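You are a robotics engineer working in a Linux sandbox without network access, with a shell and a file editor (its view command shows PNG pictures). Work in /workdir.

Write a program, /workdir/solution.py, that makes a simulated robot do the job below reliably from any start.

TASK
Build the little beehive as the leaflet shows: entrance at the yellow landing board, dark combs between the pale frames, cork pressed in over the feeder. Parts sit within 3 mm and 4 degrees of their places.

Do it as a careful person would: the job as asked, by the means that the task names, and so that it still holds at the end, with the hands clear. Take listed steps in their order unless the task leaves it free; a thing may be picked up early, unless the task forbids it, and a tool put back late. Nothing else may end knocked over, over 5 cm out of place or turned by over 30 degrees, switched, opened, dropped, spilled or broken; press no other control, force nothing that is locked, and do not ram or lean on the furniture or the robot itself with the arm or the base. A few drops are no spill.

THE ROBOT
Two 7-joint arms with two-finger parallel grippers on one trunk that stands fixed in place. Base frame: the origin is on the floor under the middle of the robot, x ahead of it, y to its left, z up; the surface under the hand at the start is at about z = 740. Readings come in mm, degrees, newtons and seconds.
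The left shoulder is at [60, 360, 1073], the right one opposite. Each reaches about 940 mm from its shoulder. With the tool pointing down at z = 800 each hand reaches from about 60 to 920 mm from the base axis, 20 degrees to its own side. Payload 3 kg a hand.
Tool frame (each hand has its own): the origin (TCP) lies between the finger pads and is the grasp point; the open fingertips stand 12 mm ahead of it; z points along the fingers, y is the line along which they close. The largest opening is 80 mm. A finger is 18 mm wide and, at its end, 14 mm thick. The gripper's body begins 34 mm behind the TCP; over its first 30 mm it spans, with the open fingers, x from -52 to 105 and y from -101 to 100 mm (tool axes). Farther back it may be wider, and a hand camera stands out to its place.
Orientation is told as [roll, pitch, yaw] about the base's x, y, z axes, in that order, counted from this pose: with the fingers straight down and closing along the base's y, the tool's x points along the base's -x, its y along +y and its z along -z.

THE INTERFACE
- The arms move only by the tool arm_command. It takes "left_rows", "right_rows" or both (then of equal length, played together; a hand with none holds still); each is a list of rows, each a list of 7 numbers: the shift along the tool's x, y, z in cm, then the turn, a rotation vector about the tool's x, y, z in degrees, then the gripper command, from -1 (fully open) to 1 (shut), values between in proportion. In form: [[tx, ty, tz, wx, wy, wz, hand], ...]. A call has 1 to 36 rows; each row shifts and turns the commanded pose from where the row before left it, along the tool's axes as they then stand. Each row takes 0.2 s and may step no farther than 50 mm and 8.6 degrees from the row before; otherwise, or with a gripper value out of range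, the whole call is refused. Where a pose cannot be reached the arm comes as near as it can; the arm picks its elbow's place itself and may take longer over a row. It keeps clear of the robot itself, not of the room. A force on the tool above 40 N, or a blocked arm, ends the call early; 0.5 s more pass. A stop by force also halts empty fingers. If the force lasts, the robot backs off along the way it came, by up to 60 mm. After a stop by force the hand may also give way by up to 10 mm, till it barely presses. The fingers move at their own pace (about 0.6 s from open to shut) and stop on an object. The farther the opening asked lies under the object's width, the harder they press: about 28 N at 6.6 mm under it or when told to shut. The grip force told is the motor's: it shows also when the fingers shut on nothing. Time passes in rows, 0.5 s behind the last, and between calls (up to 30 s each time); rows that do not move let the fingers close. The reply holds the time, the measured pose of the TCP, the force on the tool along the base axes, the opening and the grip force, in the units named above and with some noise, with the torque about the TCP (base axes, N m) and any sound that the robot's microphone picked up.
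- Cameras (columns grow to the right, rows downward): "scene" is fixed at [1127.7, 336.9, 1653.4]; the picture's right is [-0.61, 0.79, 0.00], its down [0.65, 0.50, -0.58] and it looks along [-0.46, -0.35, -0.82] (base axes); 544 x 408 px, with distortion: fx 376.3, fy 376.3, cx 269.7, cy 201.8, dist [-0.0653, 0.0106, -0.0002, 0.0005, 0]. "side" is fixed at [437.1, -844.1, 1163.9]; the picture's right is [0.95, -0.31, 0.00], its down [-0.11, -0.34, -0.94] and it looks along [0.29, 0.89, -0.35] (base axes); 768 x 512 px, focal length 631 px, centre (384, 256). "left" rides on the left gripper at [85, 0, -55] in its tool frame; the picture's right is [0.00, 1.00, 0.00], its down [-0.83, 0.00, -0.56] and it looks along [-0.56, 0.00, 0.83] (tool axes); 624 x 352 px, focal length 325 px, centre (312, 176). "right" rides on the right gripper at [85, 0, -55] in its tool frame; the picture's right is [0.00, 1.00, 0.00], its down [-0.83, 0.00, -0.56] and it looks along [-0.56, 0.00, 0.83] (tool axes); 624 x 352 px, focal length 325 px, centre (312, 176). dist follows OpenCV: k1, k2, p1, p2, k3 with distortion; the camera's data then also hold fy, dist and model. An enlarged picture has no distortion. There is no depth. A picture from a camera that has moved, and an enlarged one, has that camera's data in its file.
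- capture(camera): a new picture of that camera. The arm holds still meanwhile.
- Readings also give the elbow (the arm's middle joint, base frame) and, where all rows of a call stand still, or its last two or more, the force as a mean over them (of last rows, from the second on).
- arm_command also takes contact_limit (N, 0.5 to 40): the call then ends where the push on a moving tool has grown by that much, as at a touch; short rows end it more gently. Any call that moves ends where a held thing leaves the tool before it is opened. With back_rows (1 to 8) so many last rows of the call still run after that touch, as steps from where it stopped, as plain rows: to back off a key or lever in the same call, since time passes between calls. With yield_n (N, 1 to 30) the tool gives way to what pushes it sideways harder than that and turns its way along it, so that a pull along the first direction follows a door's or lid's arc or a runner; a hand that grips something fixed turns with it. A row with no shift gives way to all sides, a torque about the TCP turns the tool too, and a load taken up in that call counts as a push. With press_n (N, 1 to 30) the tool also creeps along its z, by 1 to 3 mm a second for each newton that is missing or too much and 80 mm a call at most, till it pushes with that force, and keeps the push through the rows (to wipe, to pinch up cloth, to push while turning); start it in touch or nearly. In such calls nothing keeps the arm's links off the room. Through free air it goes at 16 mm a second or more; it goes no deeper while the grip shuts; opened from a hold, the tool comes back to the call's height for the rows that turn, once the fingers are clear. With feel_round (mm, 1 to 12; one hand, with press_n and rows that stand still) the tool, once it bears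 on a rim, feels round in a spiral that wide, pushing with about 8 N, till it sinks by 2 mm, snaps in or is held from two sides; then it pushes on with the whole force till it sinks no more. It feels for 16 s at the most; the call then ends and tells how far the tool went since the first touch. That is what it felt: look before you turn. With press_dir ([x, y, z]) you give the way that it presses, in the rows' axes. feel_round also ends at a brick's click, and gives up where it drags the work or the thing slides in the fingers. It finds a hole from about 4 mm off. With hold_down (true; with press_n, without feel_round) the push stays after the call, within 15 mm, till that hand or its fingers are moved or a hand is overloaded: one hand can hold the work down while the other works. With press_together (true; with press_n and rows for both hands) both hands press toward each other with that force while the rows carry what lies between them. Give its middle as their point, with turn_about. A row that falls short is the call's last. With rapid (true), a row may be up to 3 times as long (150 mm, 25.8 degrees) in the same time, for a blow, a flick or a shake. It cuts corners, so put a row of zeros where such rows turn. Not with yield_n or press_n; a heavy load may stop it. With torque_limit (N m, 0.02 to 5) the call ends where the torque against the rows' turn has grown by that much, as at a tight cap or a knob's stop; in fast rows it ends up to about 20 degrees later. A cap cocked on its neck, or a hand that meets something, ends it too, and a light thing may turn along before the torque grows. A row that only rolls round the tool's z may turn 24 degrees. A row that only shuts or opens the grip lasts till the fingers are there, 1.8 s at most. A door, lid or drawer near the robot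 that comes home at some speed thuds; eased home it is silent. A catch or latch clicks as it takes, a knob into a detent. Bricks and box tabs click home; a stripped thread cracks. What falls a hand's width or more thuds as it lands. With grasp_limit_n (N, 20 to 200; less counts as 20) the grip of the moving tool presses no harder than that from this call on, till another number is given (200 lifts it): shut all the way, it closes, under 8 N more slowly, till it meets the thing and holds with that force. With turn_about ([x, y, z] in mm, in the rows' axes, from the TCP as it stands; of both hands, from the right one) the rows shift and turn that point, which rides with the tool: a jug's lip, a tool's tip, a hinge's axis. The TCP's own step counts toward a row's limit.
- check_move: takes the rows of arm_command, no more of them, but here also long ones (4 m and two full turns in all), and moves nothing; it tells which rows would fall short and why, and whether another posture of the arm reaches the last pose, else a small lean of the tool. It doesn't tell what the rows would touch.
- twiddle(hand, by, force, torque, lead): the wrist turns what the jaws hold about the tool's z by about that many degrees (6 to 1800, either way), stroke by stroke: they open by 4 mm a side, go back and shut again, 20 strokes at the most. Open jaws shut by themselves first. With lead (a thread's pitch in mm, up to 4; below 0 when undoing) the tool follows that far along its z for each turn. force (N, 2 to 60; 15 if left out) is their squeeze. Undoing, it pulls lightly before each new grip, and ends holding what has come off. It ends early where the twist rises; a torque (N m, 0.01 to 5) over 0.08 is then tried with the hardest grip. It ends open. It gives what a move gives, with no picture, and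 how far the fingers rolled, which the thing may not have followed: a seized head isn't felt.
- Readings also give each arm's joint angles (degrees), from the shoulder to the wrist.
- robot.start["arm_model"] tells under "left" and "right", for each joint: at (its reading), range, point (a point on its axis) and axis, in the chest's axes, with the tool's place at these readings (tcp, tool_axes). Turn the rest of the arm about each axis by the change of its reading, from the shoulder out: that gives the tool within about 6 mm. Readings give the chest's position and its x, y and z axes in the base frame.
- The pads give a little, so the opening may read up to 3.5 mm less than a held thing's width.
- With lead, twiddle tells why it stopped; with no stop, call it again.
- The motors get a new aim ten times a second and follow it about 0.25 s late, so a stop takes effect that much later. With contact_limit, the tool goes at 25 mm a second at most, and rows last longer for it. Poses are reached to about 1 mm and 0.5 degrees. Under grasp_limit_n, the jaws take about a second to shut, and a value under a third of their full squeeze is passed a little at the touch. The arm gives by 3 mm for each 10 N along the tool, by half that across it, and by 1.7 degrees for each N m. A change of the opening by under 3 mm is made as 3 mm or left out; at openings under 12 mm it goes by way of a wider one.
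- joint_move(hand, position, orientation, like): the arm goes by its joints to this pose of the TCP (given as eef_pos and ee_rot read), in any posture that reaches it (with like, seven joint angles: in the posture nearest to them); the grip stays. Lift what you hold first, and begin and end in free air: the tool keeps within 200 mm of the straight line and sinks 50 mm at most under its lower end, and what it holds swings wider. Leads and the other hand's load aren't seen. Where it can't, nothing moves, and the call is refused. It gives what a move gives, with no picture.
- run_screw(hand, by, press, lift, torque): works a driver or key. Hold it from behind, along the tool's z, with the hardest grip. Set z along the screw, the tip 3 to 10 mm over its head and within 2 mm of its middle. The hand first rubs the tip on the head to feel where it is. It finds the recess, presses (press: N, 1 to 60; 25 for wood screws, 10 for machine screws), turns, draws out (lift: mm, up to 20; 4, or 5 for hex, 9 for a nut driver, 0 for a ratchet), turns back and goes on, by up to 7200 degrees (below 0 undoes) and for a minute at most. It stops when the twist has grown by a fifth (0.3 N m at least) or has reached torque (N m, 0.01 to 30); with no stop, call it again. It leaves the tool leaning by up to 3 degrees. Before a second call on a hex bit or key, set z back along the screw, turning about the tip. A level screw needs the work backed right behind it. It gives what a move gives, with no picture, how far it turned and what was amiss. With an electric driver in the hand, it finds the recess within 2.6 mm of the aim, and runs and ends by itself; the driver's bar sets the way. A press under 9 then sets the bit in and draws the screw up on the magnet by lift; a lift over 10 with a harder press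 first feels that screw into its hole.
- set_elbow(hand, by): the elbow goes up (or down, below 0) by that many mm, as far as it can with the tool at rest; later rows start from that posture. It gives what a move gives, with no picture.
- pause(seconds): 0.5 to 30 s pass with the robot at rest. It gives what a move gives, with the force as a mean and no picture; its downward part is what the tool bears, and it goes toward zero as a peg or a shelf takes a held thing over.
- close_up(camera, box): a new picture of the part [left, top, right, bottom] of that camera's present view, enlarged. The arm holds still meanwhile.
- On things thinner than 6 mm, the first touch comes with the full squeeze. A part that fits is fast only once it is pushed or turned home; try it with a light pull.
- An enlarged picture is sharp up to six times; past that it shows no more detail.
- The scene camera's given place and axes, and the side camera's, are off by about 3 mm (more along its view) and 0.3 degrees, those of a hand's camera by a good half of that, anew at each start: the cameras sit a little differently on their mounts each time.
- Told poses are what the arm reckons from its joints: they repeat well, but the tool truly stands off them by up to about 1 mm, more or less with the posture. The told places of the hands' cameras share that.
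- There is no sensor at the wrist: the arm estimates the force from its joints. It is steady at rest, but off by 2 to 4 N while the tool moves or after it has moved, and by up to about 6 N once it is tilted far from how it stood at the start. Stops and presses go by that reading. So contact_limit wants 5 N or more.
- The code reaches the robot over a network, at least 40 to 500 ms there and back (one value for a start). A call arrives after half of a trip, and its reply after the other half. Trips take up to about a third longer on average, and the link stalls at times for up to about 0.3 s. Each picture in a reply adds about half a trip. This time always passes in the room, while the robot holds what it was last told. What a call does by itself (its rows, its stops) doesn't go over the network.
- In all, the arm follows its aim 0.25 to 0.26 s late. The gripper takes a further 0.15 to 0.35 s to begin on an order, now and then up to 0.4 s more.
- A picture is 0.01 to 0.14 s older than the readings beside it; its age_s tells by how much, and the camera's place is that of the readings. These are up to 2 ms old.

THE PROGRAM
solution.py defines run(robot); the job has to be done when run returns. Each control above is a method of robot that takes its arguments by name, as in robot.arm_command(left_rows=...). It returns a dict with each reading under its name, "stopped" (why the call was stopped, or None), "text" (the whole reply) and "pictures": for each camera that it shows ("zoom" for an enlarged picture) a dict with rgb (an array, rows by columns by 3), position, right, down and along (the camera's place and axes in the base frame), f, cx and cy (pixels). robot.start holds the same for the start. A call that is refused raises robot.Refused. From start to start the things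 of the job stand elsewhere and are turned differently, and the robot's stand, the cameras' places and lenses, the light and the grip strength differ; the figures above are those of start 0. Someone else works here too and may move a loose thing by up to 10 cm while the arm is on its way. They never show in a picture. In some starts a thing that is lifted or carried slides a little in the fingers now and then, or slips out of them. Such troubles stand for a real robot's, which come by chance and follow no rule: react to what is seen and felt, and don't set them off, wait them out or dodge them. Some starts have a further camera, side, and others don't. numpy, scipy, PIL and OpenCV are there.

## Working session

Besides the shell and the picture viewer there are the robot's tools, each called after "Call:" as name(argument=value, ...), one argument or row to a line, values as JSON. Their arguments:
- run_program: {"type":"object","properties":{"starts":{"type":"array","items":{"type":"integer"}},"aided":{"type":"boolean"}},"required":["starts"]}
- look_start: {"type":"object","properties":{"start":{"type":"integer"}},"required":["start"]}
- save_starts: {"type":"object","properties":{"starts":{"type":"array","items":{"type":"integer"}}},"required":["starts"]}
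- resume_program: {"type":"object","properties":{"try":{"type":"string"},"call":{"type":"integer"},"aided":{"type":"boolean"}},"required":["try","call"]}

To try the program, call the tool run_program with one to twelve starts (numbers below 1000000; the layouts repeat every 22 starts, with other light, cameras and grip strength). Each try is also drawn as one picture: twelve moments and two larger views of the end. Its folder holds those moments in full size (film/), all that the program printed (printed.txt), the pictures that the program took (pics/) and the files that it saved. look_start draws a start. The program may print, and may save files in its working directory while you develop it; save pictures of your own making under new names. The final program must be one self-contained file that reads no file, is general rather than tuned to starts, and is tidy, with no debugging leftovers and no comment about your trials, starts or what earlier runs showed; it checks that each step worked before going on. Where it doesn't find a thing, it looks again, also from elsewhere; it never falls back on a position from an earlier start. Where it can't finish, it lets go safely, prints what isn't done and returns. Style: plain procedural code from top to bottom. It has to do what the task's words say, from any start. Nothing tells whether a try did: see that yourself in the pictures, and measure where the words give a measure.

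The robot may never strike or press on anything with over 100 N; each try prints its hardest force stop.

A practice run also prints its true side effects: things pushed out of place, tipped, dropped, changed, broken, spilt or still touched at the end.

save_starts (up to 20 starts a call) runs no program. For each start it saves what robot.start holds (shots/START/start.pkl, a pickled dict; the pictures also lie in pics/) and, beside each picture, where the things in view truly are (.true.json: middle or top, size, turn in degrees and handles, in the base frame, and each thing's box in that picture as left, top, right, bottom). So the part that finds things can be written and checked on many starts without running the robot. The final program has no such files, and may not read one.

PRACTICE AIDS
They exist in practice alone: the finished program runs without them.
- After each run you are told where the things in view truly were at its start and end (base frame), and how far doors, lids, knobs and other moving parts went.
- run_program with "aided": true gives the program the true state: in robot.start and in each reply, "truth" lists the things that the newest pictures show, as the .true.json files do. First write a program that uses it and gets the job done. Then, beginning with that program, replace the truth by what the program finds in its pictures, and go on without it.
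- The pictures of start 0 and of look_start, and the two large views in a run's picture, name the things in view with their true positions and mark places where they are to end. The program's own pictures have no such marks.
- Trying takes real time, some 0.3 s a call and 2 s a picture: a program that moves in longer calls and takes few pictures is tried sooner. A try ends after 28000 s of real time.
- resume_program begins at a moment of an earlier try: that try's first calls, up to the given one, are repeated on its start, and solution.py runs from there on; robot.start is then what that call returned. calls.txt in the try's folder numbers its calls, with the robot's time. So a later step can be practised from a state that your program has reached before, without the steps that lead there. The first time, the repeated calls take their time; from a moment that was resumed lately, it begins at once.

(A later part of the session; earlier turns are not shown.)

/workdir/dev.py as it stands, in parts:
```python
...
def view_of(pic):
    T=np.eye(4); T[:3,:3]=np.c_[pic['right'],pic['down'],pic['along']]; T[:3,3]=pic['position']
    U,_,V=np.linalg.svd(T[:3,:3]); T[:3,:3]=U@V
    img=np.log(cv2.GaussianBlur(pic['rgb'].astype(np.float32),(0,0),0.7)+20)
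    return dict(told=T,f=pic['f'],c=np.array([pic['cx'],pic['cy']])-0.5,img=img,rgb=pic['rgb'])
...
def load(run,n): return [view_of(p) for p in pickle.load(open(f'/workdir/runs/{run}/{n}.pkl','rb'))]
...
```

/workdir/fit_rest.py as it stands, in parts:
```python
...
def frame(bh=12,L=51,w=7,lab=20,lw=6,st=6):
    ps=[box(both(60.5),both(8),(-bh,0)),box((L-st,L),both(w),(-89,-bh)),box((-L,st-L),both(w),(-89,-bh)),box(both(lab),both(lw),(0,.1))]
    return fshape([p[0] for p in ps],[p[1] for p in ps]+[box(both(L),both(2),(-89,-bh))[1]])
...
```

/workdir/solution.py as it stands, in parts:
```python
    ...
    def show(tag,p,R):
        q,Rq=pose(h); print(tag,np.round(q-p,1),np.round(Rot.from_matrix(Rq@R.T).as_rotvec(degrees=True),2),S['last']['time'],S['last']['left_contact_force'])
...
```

```bash
cd /workdir; mkdir -p src; cat > src/1_head.py <<'E'
"""Builds the little beehive: walls, frames, inner cover, cork and roof, in the leaflet's order.

Parts are found by matching their edges and colours in the hand cameras' pictures. The hive
floor is first drawn near enough for an upright hand to reach all of it.
Lengths are in mm and angles in degrees; poses are 4 x 4 matrices in the base frame.
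"""
import cv2
import numpy as np
from numpy.linalg import inv, norm
from scipy.spatial.transform import Rotation

TABLE = 740.0
TABLE_X, TABLE_Y = (530.0, 1280.0), (-700.0, 700.0)


# ---------------------------------------------------------------- poses

def pose(place=(0, 0, 0), roll=0.0, pitch=0.0, yaw=0.0):
    T = np.eye(4)
    T[:3, :3] = Rotation.from_euler("xyz", [roll, pitch, yaw], degrees=True).as_matrix()
    T[:3, 3] = place
    return T


def shift(x=0.0, y=0.0, z=0.0):
    return pose((x, y, z))


def twist(step):
    """The pose(s) given by a shift and a rotation vector."""
    step = np.asarray(step, float)
    T = np.tile(np.eye(4), step.shape[:-1] + (1, 1))
    T[..., :3, :3] = Rotation.from_rotvec(step[..., 3:], degrees=True).as_matrix()
    T[..., :3, 3] = step[..., :3]
    return T


def untwist(T):
    return np.r_[T[:3, 3], Rotation.from_matrix(T[:3, :3]).as_rotvec(degrees=True)]


def apart(A, B):
    """The distance and the angle between two poses."""
    step = untwist(inv(A) @ B)
    return norm(step[:3]), norm(step[3:])


def apply(T, points):
    return np.asarray(points, float) @ np.swapaxes(T[..., :3, :3], -1, -2) + (
        T[..., None, :3, 3] if T.ndim == 3 else T[:3, 3])


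def heading(T):
    return np.degrees(np.arctan2(T[1, 0], T[0, 0]))


def wrap(angle, middle=0.0):
    return (angle - middle + 180) % 360 - 180 + middle


def grid(*axes):
    return np.stack(np.meshgrid(*axes, indexing="ij"), -1).reshape(-1, len(axes)).astype(float)


E
cat > src/2_shapes.py <<'E'
# ---------------------------------------------------------------- the parts' shapes

# Colours as log(red / green), log(blue / green), log(green), each channel raised by 20.
BLUE, YELLOW, GREEN = (-0.25, 0.10, 5.18), (0.18, -0.83, 5.25), (-0.24, -0.20, 4.93)
ORANGE, PALE, WHITE = (0.30, -0.44, 5.00), (0.13, -0.28, 5.33), (0.01, -0.04, 5.52)
TAN, CORK, BROWN = (0.13, -0.30, 5.12), (0.23, -0.36, 5.11), (0.36, -0.31, 4.54)
LEMON, DARK = (0.13, -0.70, 5.40), (0.0, -0.05, 4.10)


def prism(outline, low, high, axis=2):
    """An outline drawn out along an axis: its edges (top, bottom, sides) and bounding planes."""
    rings = np.zeros((2, len(outline), 3))
    rings[:, :, [k for k in range(3) if k != axis]] = outline
    rings[:, :, axis] = [[low], [high]]
    after = np.roll(rings, -1, axis=1)
    way = np.eye(3)[axis]
    normals = np.cross(after[0] - rings[0], way)
    normals /= norm(normals, axis=1, keepdims=True)
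    normals *= np.sign(((rings[0] - rings[0].mean(0)) * normals).sum(1))[:, None]
    planes = np.r_[np.c_[normals, (normals * rings[0]).sum(1)], [[*way, high], [*-way, -low]]]
    return {"top": np.stack([rings[1], after[1]], 1), "bottom": np.stack([rings[0], after[0]], 1),
            "sides": np.stack([rings[0], rings[1]], 1), "planes": planes}


def box(x, y, z):
    return prism([(x[0], y[0]), (x[1], y[0]), (x[1], y[1]), (x[0], y[1])], min(z), max(z))


def both(half):
    return -half, half


def ring(radius, x=0.0, sides=20):
    angles = np.arange(sides) * 2 * np.pi / sides
    return np.c_[x + radius * np.cos(angles), radius * np.sin(angles)]


def all_edges(pieces):
    return [piece[kind] for piece in pieces for kind in ("top", "bottom", "sides")]


def spots(colour, xs, ys, zs):
    return [(point, colour) for point in grid(xs, ys, zs)]


def shape(edges, solids, coloured):
    """Points along the edges with their directions, the convex solids, and spots of known colour."""
    points, ways = [], []
    for a, b in np.concatenate(edges):
        count = max(1, round(0.8 * norm(b - a) ** 0.72))
        points += [a + (b - a) * (k + 0.5) / count for k in range(count)]
        ways += [(b - a) / norm(b - a)] * count
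    corners = np.concatenate(all_edges(solids)).reshape(-1, 3)
    return {"points": np.array(points), "ways": np.array(ways),
            "solids": [solid["planes"] for solid in solids],
            "bounds": np.array([corners.min(0), corners.max(0)]),
            "spots": np.array([spot for spot, _ in coloured]),
            "colours": np.array([colour for _, colour in coloured])}


def floor_shape():
    """Origin under the middle of the box, x away from the landing board."""
    solids = [box(both(107), both(77), (9.5, 19)), box((-145, -107), both(45), (10.5, 18.5))]
    edges = all_edges(solids)
    post = np.array([(0, 0), (24, 0), (24, 5.9), (18, 5.9), (18, 16.1), (24, 16.1),
                     (24, 24), (16.1, 24), (16.1, 18), (5.9, 18), (5.9, 24), (0, 24)])
    cores = np.array([[(0, 18), (0, 18)], [(0, 24), (0, 5.9)], [(0, 5.9), (0, 24)], [(16.1, 24), (16.1, 24)]])
    for sx, sy in grid((-1, 1), (-1, 1)):
        outline = prism(((107, 77) - post) * (sx, sy), 19, 125)
        edges += [outline["top"], outline["sides"]]
        solids += [box(sx * (107 - x), sy * (77 - y), (0, 125)) for x, y in cores]
    return shape(edges, solids, spots(YELLOW, [-126], [0, -32, 32], [18.5])
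                 + spots(ORANGE, [-98, 98], [-68, 68], [125]) + spots(ORANGE, [-70, 0, 70], [-50, 50], [19]))


def long_wall_shape():
    """Origin in the middle of the top edge, as for all walls and frames; the rail is on the +y side."""
    solids = [box(both(88.5), both(4.5), (-105, 0)), box(both(81.6), (4.5, 11.5), (-31, -19))]
    for k in range(6):
        a, b = max(-81.6, (k - 3) * 32 + 8.7), min(81.6, (k - 2) * 32 - 8.7)
        solids.append(prism([(a, -19), (b, -19), (b, -12), (b - 3, -9), (a + 3, -9), (a, -12)], 4.5, 11.5, 1))
    return shape(all_edges(solids), solids, spots(BLUE, [0, -82, -55, -28, 28, 55, 82], [0], [0])
                 + spots(TAN, [-48, -16, 16, 48], [8.5], [-9]))


def short_wall_shape(colour):
    solids = [box(both(58.5), both(4.5), (-105, 0))]
    return shape(all_edges(solids), solids, spots(colour, [0, -53, -35, -18, 18, 35, 53], [0], [0]))


def frame_shape(label):
    solids = [box(both(60.5), both(8), (-10, 0)), box((44, 50), both(7.8), (-89, -10)),
              box((-50, -44), both(7.8), (-89, -10))]
    edges = all_edges(solids) + [box(both(20), both(6), (-1, 0))["top"]]
    return shape(edges, solids + [box(both(50), both(2), (-89, -10))],
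                 spots(label, [0, -14, -7, 7, 14], [0], [0]) + spots(PALE, [-54, -40, -27, 27, 40, 54], [0], [0]))


def feeder_shape():
    solids = [box((20, 60.5), both(8), (-10, 0)), box((-60.5, -20), both(8), (-10, 0)),
              box(both(49.5), both(12), (-89, -10)),
              box(both(24), (8, 11.6), (-10, 0)), box(both(24), (-11.6, -8), (-10, 0))]
    return shape(all_edges(solids), solids, spots(WHITE, [40, 54, 27, -27, -40, -54], [0], [0]))


def cover_shape():
    """Origin under the middle, x toward the hole."""
    plate, plug = box(both(107), both(77), (6, 12)), box(both(82), both(60), (0, 6))
    neck, knob, crown = prism(ring(9), 12, 21), prism(ring(13), 21, 32), prism(ring(11), 32, 34)
    edges = all_edges([plate]) + [knob["top"], knob["bottom"], prism(ring(9.5, 64), 0, 12)["top"]]
    return shape(edges, [plate, plug, neck, knob, crown], spots(BROWN, [0], [0], [34])
                 + spots(PALE, [-98, -35, 35, 98], [-68, 68], [12]) + spots(PALE, [-64], [0, -4, 4], [12]))


def cork_shape():
    head, shaft = prism(ring(15), 12.3, 24), prism(ring(9), 0, 12.3)
    return shape([head["top"], head["bottom"], shaft["bottom"]], [head, shaft],
                 spots(CORK, [0, -8, 8], [0, -8, 8], [25]))


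def roof_shape():
    """Origin under the middle, level with the skirt's lower edge, x along the ridge."""
    solids = [box(both(123.5), both(8), (63, 81)),
              prism([(-86.2, 0), (86.2, 0), (86.2, 35.5), (0, 61), (-86.2, 35.5)], -116.4, 116.4, 0)]
    solids += [prism([(0, 64.8), (s * 95, 36.9), (s * 95, 33), (0, 61)], -124, 124, 0) for s in (-1, 1)]
    return shape(all_edges(solids), solids, spots(ORANGE, [0, -112, 112], [0], [81])
                 + spots(GREEN, [-112, 0, 112], [-84, 84], [40]))


SHAPES = {"floor": floor_shape(), "long wall": long_wall_shape(), "entrance wall": short_wall_shape(YELLOW),
          "vent wall": short_wall_shape(BLUE), "feeder": feeder_shape(), "comb": frame_shape(BROWN),
          "pale frame": frame_shape(LEMON), "cover": cover_shape(), "cork": cork_shape(), "roof": roof_shape()}

# How high over the table each part's origin is while the part waits (walls and frames in their stands).
WAITING = {"floor": 0, "cover": 0, "cork": 0, "roof": 0, "long wall": 115, "entrance wall": 115,
           "vent wall": 115, "feeder": 99, "comb": 99, "pale frame": 99}


def kind(name):
    return name.rstrip("12 ")


def shape_of(name):
    return SHAPES[kind(name)]


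def hidden(points, eye, solids):
    """Which of the points lie in or behind one of the solids, seen from the eye."""
    covered = np.zeros(len(points), bool)
    for planes in solids:
        out_point = points @ planes[:, :3].T - planes[:, 3] + 0.15
        out_eye = planes[:, :3] @ eye - planes[:, 3] + 0.15
        cut = out_point / np.where(out_point == out_eye, 1e-9, out_point - out_eye)
        enter = np.where(out_point > 0, np.where(out_eye > 0, 2, cut), 0).max(1)
        leave = np.where((out_point <= 0) & (out_eye > 0), cut, 1).min(1)
        covered |= enter < leave
    return covered


def finger_solids(opening):
    half = opening / 2 + 0.5
    return [box(both(x), (s * half, s * (half + y)), z)["planes"] for s in (-1, 1)
            for x, y, z in ((10, 14.5, (-9, 13)), (12, 28, (-36, -9)))]


E
cat > src/3_vision.py <<'E'
# ---------------------------------------------------------------- seeing

places = {}   # part -> its pose, as last seen
hands = {}    # side -> what is known of that hand

ON_TABLE = np.array([20, 20, 0.15, 0.03, 0.03, 10])    # how far a fit may move a part, in the part's axes
IN_STAND = np.array([20, 20, 0.3, 0.5, 0.1, 10])
LOOSE = np.array([20, 20, 8, 4, 4, 10])
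MOUNT_DOUBT = np.array([2, 2, 4, 0.25, 0.25, 0.25])


def view_of(picture, side):
    """A hand camera's picture, made ready for matching."""
    told = np.eye(4)
    axes = np.c_[picture["right"], picture["down"], picture["along"]]
    told[:3, :3], told[:3, 3] = Rotation.from_matrix(axes).as_matrix(), picture["position"]
    image = np.log(cv2.GaussianBlur(picture["rgb"].astype(np.float32), (0, 0), 0.7) + 20)
    dx, dy = (cv2.Sobel(image, -1, *order, scale=1 / 8) for order in ((1, 0), (0, 1)))
    slopes = np.array([norm(dx * np.cos(a) + dy * np.sin(a), axis=2) for a in np.arange(8) * np.pi / 8])
    lines = np.clip((slopes - np.roll(slopes, 4, 0) - 0.008) / 0.04, 0, 1).astype(np.float32)
    hand = hands[side]
    return {"side": side, "told": told, "f": picture["f"], "centre": np.array([picture["cx"], picture["cy"]]) - 0.5,
            "image": image, "lines": np.array([cv2.GaussianBlur(line, (0, 0), 1.3) for line in lines]),
            "colours": np.dstack([image[..., 0] - image[..., 1], image[..., 2] - image[..., 1], image[..., 1]]),
            "tool": hand["tool"], "fingers": finger_solids(hand["opening"])}


def camera(view):
    return view["told"] @ twist(hands[view["side"]]["mount"])


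def pixels(view, points):
    """Where points given in the camera's axes show."""
    return view["centre"] + view["f"] * points[..., :2] / np.maximum(points[..., 2:], 1)


def nearest_pixels(view, at):
    """Rows and columns at these picture positions, and whether they lie in the picture."""
    rows, columns = view["image"].shape[:2]
    inside = (at[..., 0] > 3) & (at[..., 0] < columns - 4) & (at[..., 1] > 3) & (at[..., 1] < rows - 4)
    at = np.where(inside[..., None], at + 0.5, 0).astype(int)
    return at[..., 1], at[..., 0], inside


def in_sight(view, name, T, points):
    """Which of a part's points the camera sees, with the part at T."""
    eye = camera(view)
    seen = nearest_pixels(view, pixels(view, apply(inv(eye) @ T, points)))[2]
    blockers = [(T, shape_of(name)["solids"]), (view["tool"], view["fingers"])]
    blockers += [(place, shape_of(other)["solids"]) for other, place in places.items() if other != name]
    for place, solids in blockers:
        back = inv(place)
        seen[seen] = ~hidden(apply(back @ T, points[seen]), (back @ eye)[:3, 3], solids)
    return seen


def colour_match(view, points, colours):
    rows, columns, inside = nearest_pixels(view, pixels(view, points))
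    misfit = (((view["colours"][rows, columns] - colours) / (0.055, 0.06, 0.22)) ** 2).sum(-1)
    return np.where(inside, 1 / (1 + (misfit / 4) ** 2), 0.3)


def edge_match(view, poses, points, ways):
    """For each pose, how well edges run through the points in the given ways."""
    poses = inv(camera(view)) @ poses
    at = pixels(view, apply(poses, points))
    along = pixels(view, apply(poses, points + ways)) - at
    across = np.round(np.arctan2(along[..., 0], -along[..., 1]) * 8 / np.pi).astype(int) % 8
    rows, columns, inside = nearest_pixels(view, at)
    return np.where(inside, view["lines"][across, rows, columns], 0.2).mean(-1)


def find_edges(view, name, T, reach):
    """For a part's edge points in sight: the nearest edge in the picture, within about reach pixels."""
    model = shape_of(name)
    seen = in_sight(view, name, T, model["points"])
    points, to_camera = model["points"][seen], inv(camera(view)) @ T
    if len(points) == 0:
        return points, np.zeros((0, 2)), np.zeros((0, 2)), np.zeros(0)
    at = pixels(view, apply(to_camera, points))
    along = pixels(view, apply(to_camera, points + model["ways"][seen])) - at
    along /= norm(along, axis=1, keepdims=True) + 1e-9
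    across = along[:, ::-1] * (1, -1)
    steps = np.arange(-int(reach) - 3, int(reach) + 4)
    profile = 0
    for k in range(-2, 3):
        line = ((at + k * along)[:, None] + steps[:, None] * across[:, None]).astype(np.float32)
        profile += cv2.remap(view["image"], line, None, cv2.INTER_LINEAR, borderMode=cv2.BORDER_REPLICATE) / 5
    slope = norm(profile[:, 2:] - profile[:, :-2], axis=2)
    before, here, after = slope[:, :-2], slope[:, 1:-1], slope[:, 2:]
    merit = ((here >= before) & (here > after)) * np.minimum(here, 0.3) * np.exp(-(steps[2:-2] / reach) ** 2)
    best = np.arange(len(points)), merit.argmax(1)
    offset = steps[2:-2][best[1]] + (0.5 * (before - after) / np.minimum(before - 2 * here + after, -1e-6))[best]
    found = merit[best] > 0
    weight = np.clip((here[best] - 0.03) / 0.1, 0, 1) * found
    return points, at + (offset * found)[:, None] * across, across, weight


def fit(name, T, views, doubt, reaches=(7, 5, 3.5, 2.5, 2, 1.5, 1.5), calibrate=False):
    """Lays a part's edges on those of the pictures, from T on. Gives its pose and the share of edges matched.

    With calibrate, the place of the camera on its hand is fitted along with it.
    """
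    hand = hands[views[0]["side"]]
    free = 12 if calibrate else 6
    state = np.r_[np.zeros(6), hand["mount"]]
    stiffness = 1 / np.r_[doubt, MOUNT_DOUBT][:free] ** 2
    for reach in reaches:
        matches = [find_edges(view, name, T @ twist(state[:6]), reach * (view["f"] / 325) ** 0.5) for view in views]

        def misses(x):
            part, mount = T @ twist(x[:6]), twist(x[6:])
            return np.concatenate([
                ((pixels(view, apply(inv(view["told"] @ mount) @ part, points)) - at) * across).sum(1)
                / (view["f"] / 325) ** 0.5 for view, (points, at, across, _) in zip(views, matches)])

        weights = np.concatenate([match[3] for match in matches])
        if len(weights) < 12:
            return T, 0.0
        miss = misses(state)
        slopes = np.stack([(misses(state + 1e-3 * unit) - miss) / 1e-3 for unit in np.eye(12)[:free]], 1)
        step = np.zeros(free)
        for _ in range(6):
            trust = weights / (1 + ((miss + slopes @ step) * 3 / reach) ** 2) ** 2 / 2
            step = np.linalg.solve(slopes.T @ (trust[:, None] * slopes) + np.diag(stiffness),
                                   -slopes.T @ (trust * miss) - stiffness * state[:free])
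        state[:free] += step
        hand["mount"] = state[6:].copy()
    return T @ twist(state[:6]), float(np.mean((weights > 0.1) & (abs(misses(state)) < 1.0)))


def colour_share(name, T, view):
    """How well the part's spots in sight have their colours."""
    model = shape_of(name)
    seen = in_sight(view, name, T, model["spots"])
    if not seen.any():
        return 0.5
    return colour_match(view, apply(inv(camera(view)) @ T, model["spots"][seen]), model["colours"][seen]).mean()


def taken(name, T):
    """Whether another part is known to be where this one would be."""
    middle = apply(T, shape_of(name)["bounds"].mean(0))
    return any((planes[:, :3] @ apply(inv(place), middle) - planes[:, 3]).max() < 4
               for other, place in places.items() if other != name for planes in shape_of(other)["solids"])


def search(name, view, rest, doubt, near=None):
    """Looks all over a picture for a part that rests as in the pose rest, but anywhere and turned anyhow."""
    model = shape_of(name)
    overhead = apply(inv(rest), (0, 0, 5000))
    on_top = ~hidden(model["spots"], overhead, model["solids"])
    marks, colours = apply(rest, model["spots"][on_top]), model["colours"][on_top]
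    outline = np.flatnonzero(~hidden(model["points"], overhead, model["solids"]))
    outline = outline[apply(rest, model["points"][outline])[:, 2] > marks[:, 2].min() - 3]
    outline = outline[::max(1, len(outline) // 120)]
    to_camera = inv(camera(view))

    anchors = grid(np.arange(TABLE_X[0], 1080, 2.5), np.arange(*TABLE_Y, 2.5), [marks[0, 2]])
    if near is not None:
        anchors = anchors[norm(anchors[:, :2] - near[:2, 3], axis=1) < 280]
    anchors = anchors[colour_match(view, apply(to_camera, anchors), colours[0]) > 0.4]
    anchors = anchors[::max(1, round(len(anchors) / 5000))]
    if len(anchors) == 0:
        return None, 0.0
    span = norm(marks[:, :2] - marks[0, :2], axis=1).max()
    poses, scores = [], []
    for yaw in np.arange(0, 360, 360 / round(span * 1.3)):
        turn = pose(yaw=yaw)
        origins = anchors - apply(turn, marks[0])
        score = colour_match(view, apply(to_camera, origins[:, None] + apply(turn, marks)), colours).mean(1)
        best = np.argsort(-score)[:600]
        poses.append(twist(np.c_[origins[best], np.zeros((len(best), 3))]) @ turn @ rest)
        scores.append(score[best])
    poses, scores = np.concatenate(poses), np.concatenate(scores)
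    best = np.argsort(-scores)[:12000]
    poses = poses[best]
    scores = scores[best] * edge_match(view, poses, model["points"][outline], model["ways"][outline])

    found, merit, fits = None, 0.0, 0
    while fits < 5 and scores.max() > 0.1:
        guess = poses[scores.argmax()]
        like = norm(poses[:, :3, 3] - guess[:3, 3], axis=1) < 8
        if span > 30:
            like &= (poses[:, :3, :3] * guess[:3, :3]).sum((1, 2)) > 2.9
        scores[like] = 0
        if not taken(name, guess):
            fits += 1
            T, share = fit(name, guess, [view], doubt)
            share *= colour_share(name, T, view) ** 0.7
            if share > merit and not taken(name, T):
                found, merit = T, share
    return found, merit


E
cat > tsearch.py <<'E'
import sys,pickle,json,time
exec(''.join(open(f'src/{n}.py').read() for n in('1_head','2_shapes','3_vision')))
np.set_printoptions(suppress=True,precision=1,linewidth=150)
TN={'floor':'hive floor','cover':'inner cover','roof':'hive roof','comb':'comb frame','pale frame':'foundation frame','feeder':'frame feeder'}
for i in map(int,sys.argv[1:]):
    s=pickle.load(open(f'shots/{i}/start.pkl','rb')); places.clear()
    for h,names in(('left',['cover','floor','long wall 1','long wall 2','entrance wall','vent wall','cork']),('right',['roof','feeder','comb 1','comb 2','pale frame 1','pale frame 2'])):
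        hands[h]=dict(mount=np.zeros(6),tool=pose(s[h+'_eef_pos'])@np.diag([-1,1,-1,1.]),opening=80)
        v=view_of(s['pictures'][h],h); tr=json.load(open(f'shots/{i}/pics/000_{h}.true.json'))['things']
        out=[]
        for n in names:
            t0=time.time()
            T,q=search(n,v,shift(z=TABLE+WAITING[kind(n)]),ON_TABLE if WAITING[kind(n)]==0 else IN_STAND)
            if T is None: out.append(f'{n}:none'); continue
            if q>.45: places[n]=T
            c=apply(T,shape_of(n)['bounds'].mean(0))
            e=[(norm(c[:2]-t['centre'][:2]),wrap(heading(T)-t['yaw'])) for t in tr if t['name']==TN.get(kind(n),kind(n))]
            e=min(e) if e else (-1,0)
            out.append(f'{n[:6]} q{q:.2f} e{e[0]:.0f},{e[1]:.0f} {time.time()-t0:.1f}s')
        print(i,' | '.join(out))
E
python3 tsearch.py 0 1 2 4 10 18
```

```text
0 cover q0.60 e3,-1 0.5s | floor q0.65 e2,-0 1.3s | long w q0.69 e3,180 0.6s | long w q0.28 e16,-0 0.7s | entran q0.61 e4,180 0.2s | vent w q0.82 e5,180 0.3s | cork q0.85 e1,-131 0.2s
0 roof q0.86 e2,180 1.3s | feeder q0.57 e467,-172 0.6s | comb 1 q0.99 e2,0 0.4s | comb 2 q0.90 e2,-180 0.4s | pale f q0.82 e2,-180 0.4s | pale f q0.74 e2,-180 0.4s
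1 cover q0.70 e3,-1 0.4s | floor q0.82 e1,0 1.5s | long w q0.77 e1,-0 0.7s | long w q0.75 e8,180 0.7s | entran q0.91 e2,-180 0.3s | vent w q0.85 e2,-1 0.3s | cork q0.80 e3,-124 0.2s
1 roof q0.75 e3,180 1.3s | feeder q0.72 e3,180 0.6s | comb 1 q0.82 e2,-180 0.4s | comb 2 q0.69 e3,0 0.4s | pale f q0.77 e3,180 0.4s | pale f q0.66 e3,180 0.4s
2 cover q0.74 e2,0 0.5s | floor q0.82 e2,0 1.4s | long w q0.78 e2,1 0.7s | long w q0.80 e1,1 0.6s | entran q0.80 e2,-180 0.2s | vent w q0.86 e1,0 0.3s | cork q0.87 e1,-60 0.2s
2 roof q0.74 e2,-0 0.9s | feeder q0.64 e2,-180 0.6s | comb 1 q0.77 e1,0 0.4s | comb 2 q0.69 e1,-180 0.4s | pale f q0.70 e2,-180 0.4s | pale f q0.66 e2,-180 0.5s
4 cover q0.81 e2,0 0.5s | floor q0.70 e3,0 1.3s | long w q0.66 e3,0 0.6s | long w q0.82 e4,-180 0.5s | entran q0.74 e2,179 0.2s | vent w q0.97 e3,0 0.2s | cork q0.71 e2,-98 0.2s
4 roof q0.77 e2,180 1.4s | feeder q0.34 e386,34 0.7s | comb 1 q0.77 e1,-180 0.4s | comb 2 q0.68 e1,1 0.4s | pale f q0.22 e187,86 0.4s | pale f q0.22 e187,86 0.4s
10 cover q0.70 e1,-1 0.5s | floor q0.75 e1,-0 1.3s | long w q0.67 e1,-0 0.7s | long w q0.86 e9,-179 0.6s | entran q0.70 e1,180 0.3s | vent w q0.86 e1,0 0.3s | cork q0.83 e2,-98 0.2s
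10 roof q0.77 e1,-0 1.1s | feeder q0.73 e1,180 0.7s | comb 1 q0.90 e1,-0 0.5s | comb 2 q0.72 e0,-0 0.5s | pale f q0.85 e1,180 0.5s | pale f q0.84 e2,-0 0.5s
18 cover q0.85 e1,0 0.4s | floor q0.82 e1,0 1.3s | long w q0.78 e2,0 0.6s | long w q0.97 e9,-180 0.6s | entran q0.67 e1,0 0.3s | vent w q0.83 e1,-180 0.3s | cork q0.53 e664,-130 0.2s
18 roof q0.81 e4,180 1.2s | feeder q0.69 e4,-0 0.7s | comb 1 q0.97 e4,-180 0.4s | comb 2 q0.77 e4,-0 0.4s | pale f q0.83 e5,-0 0.4s | pale f q0.75 e4,-180 0.5s
```

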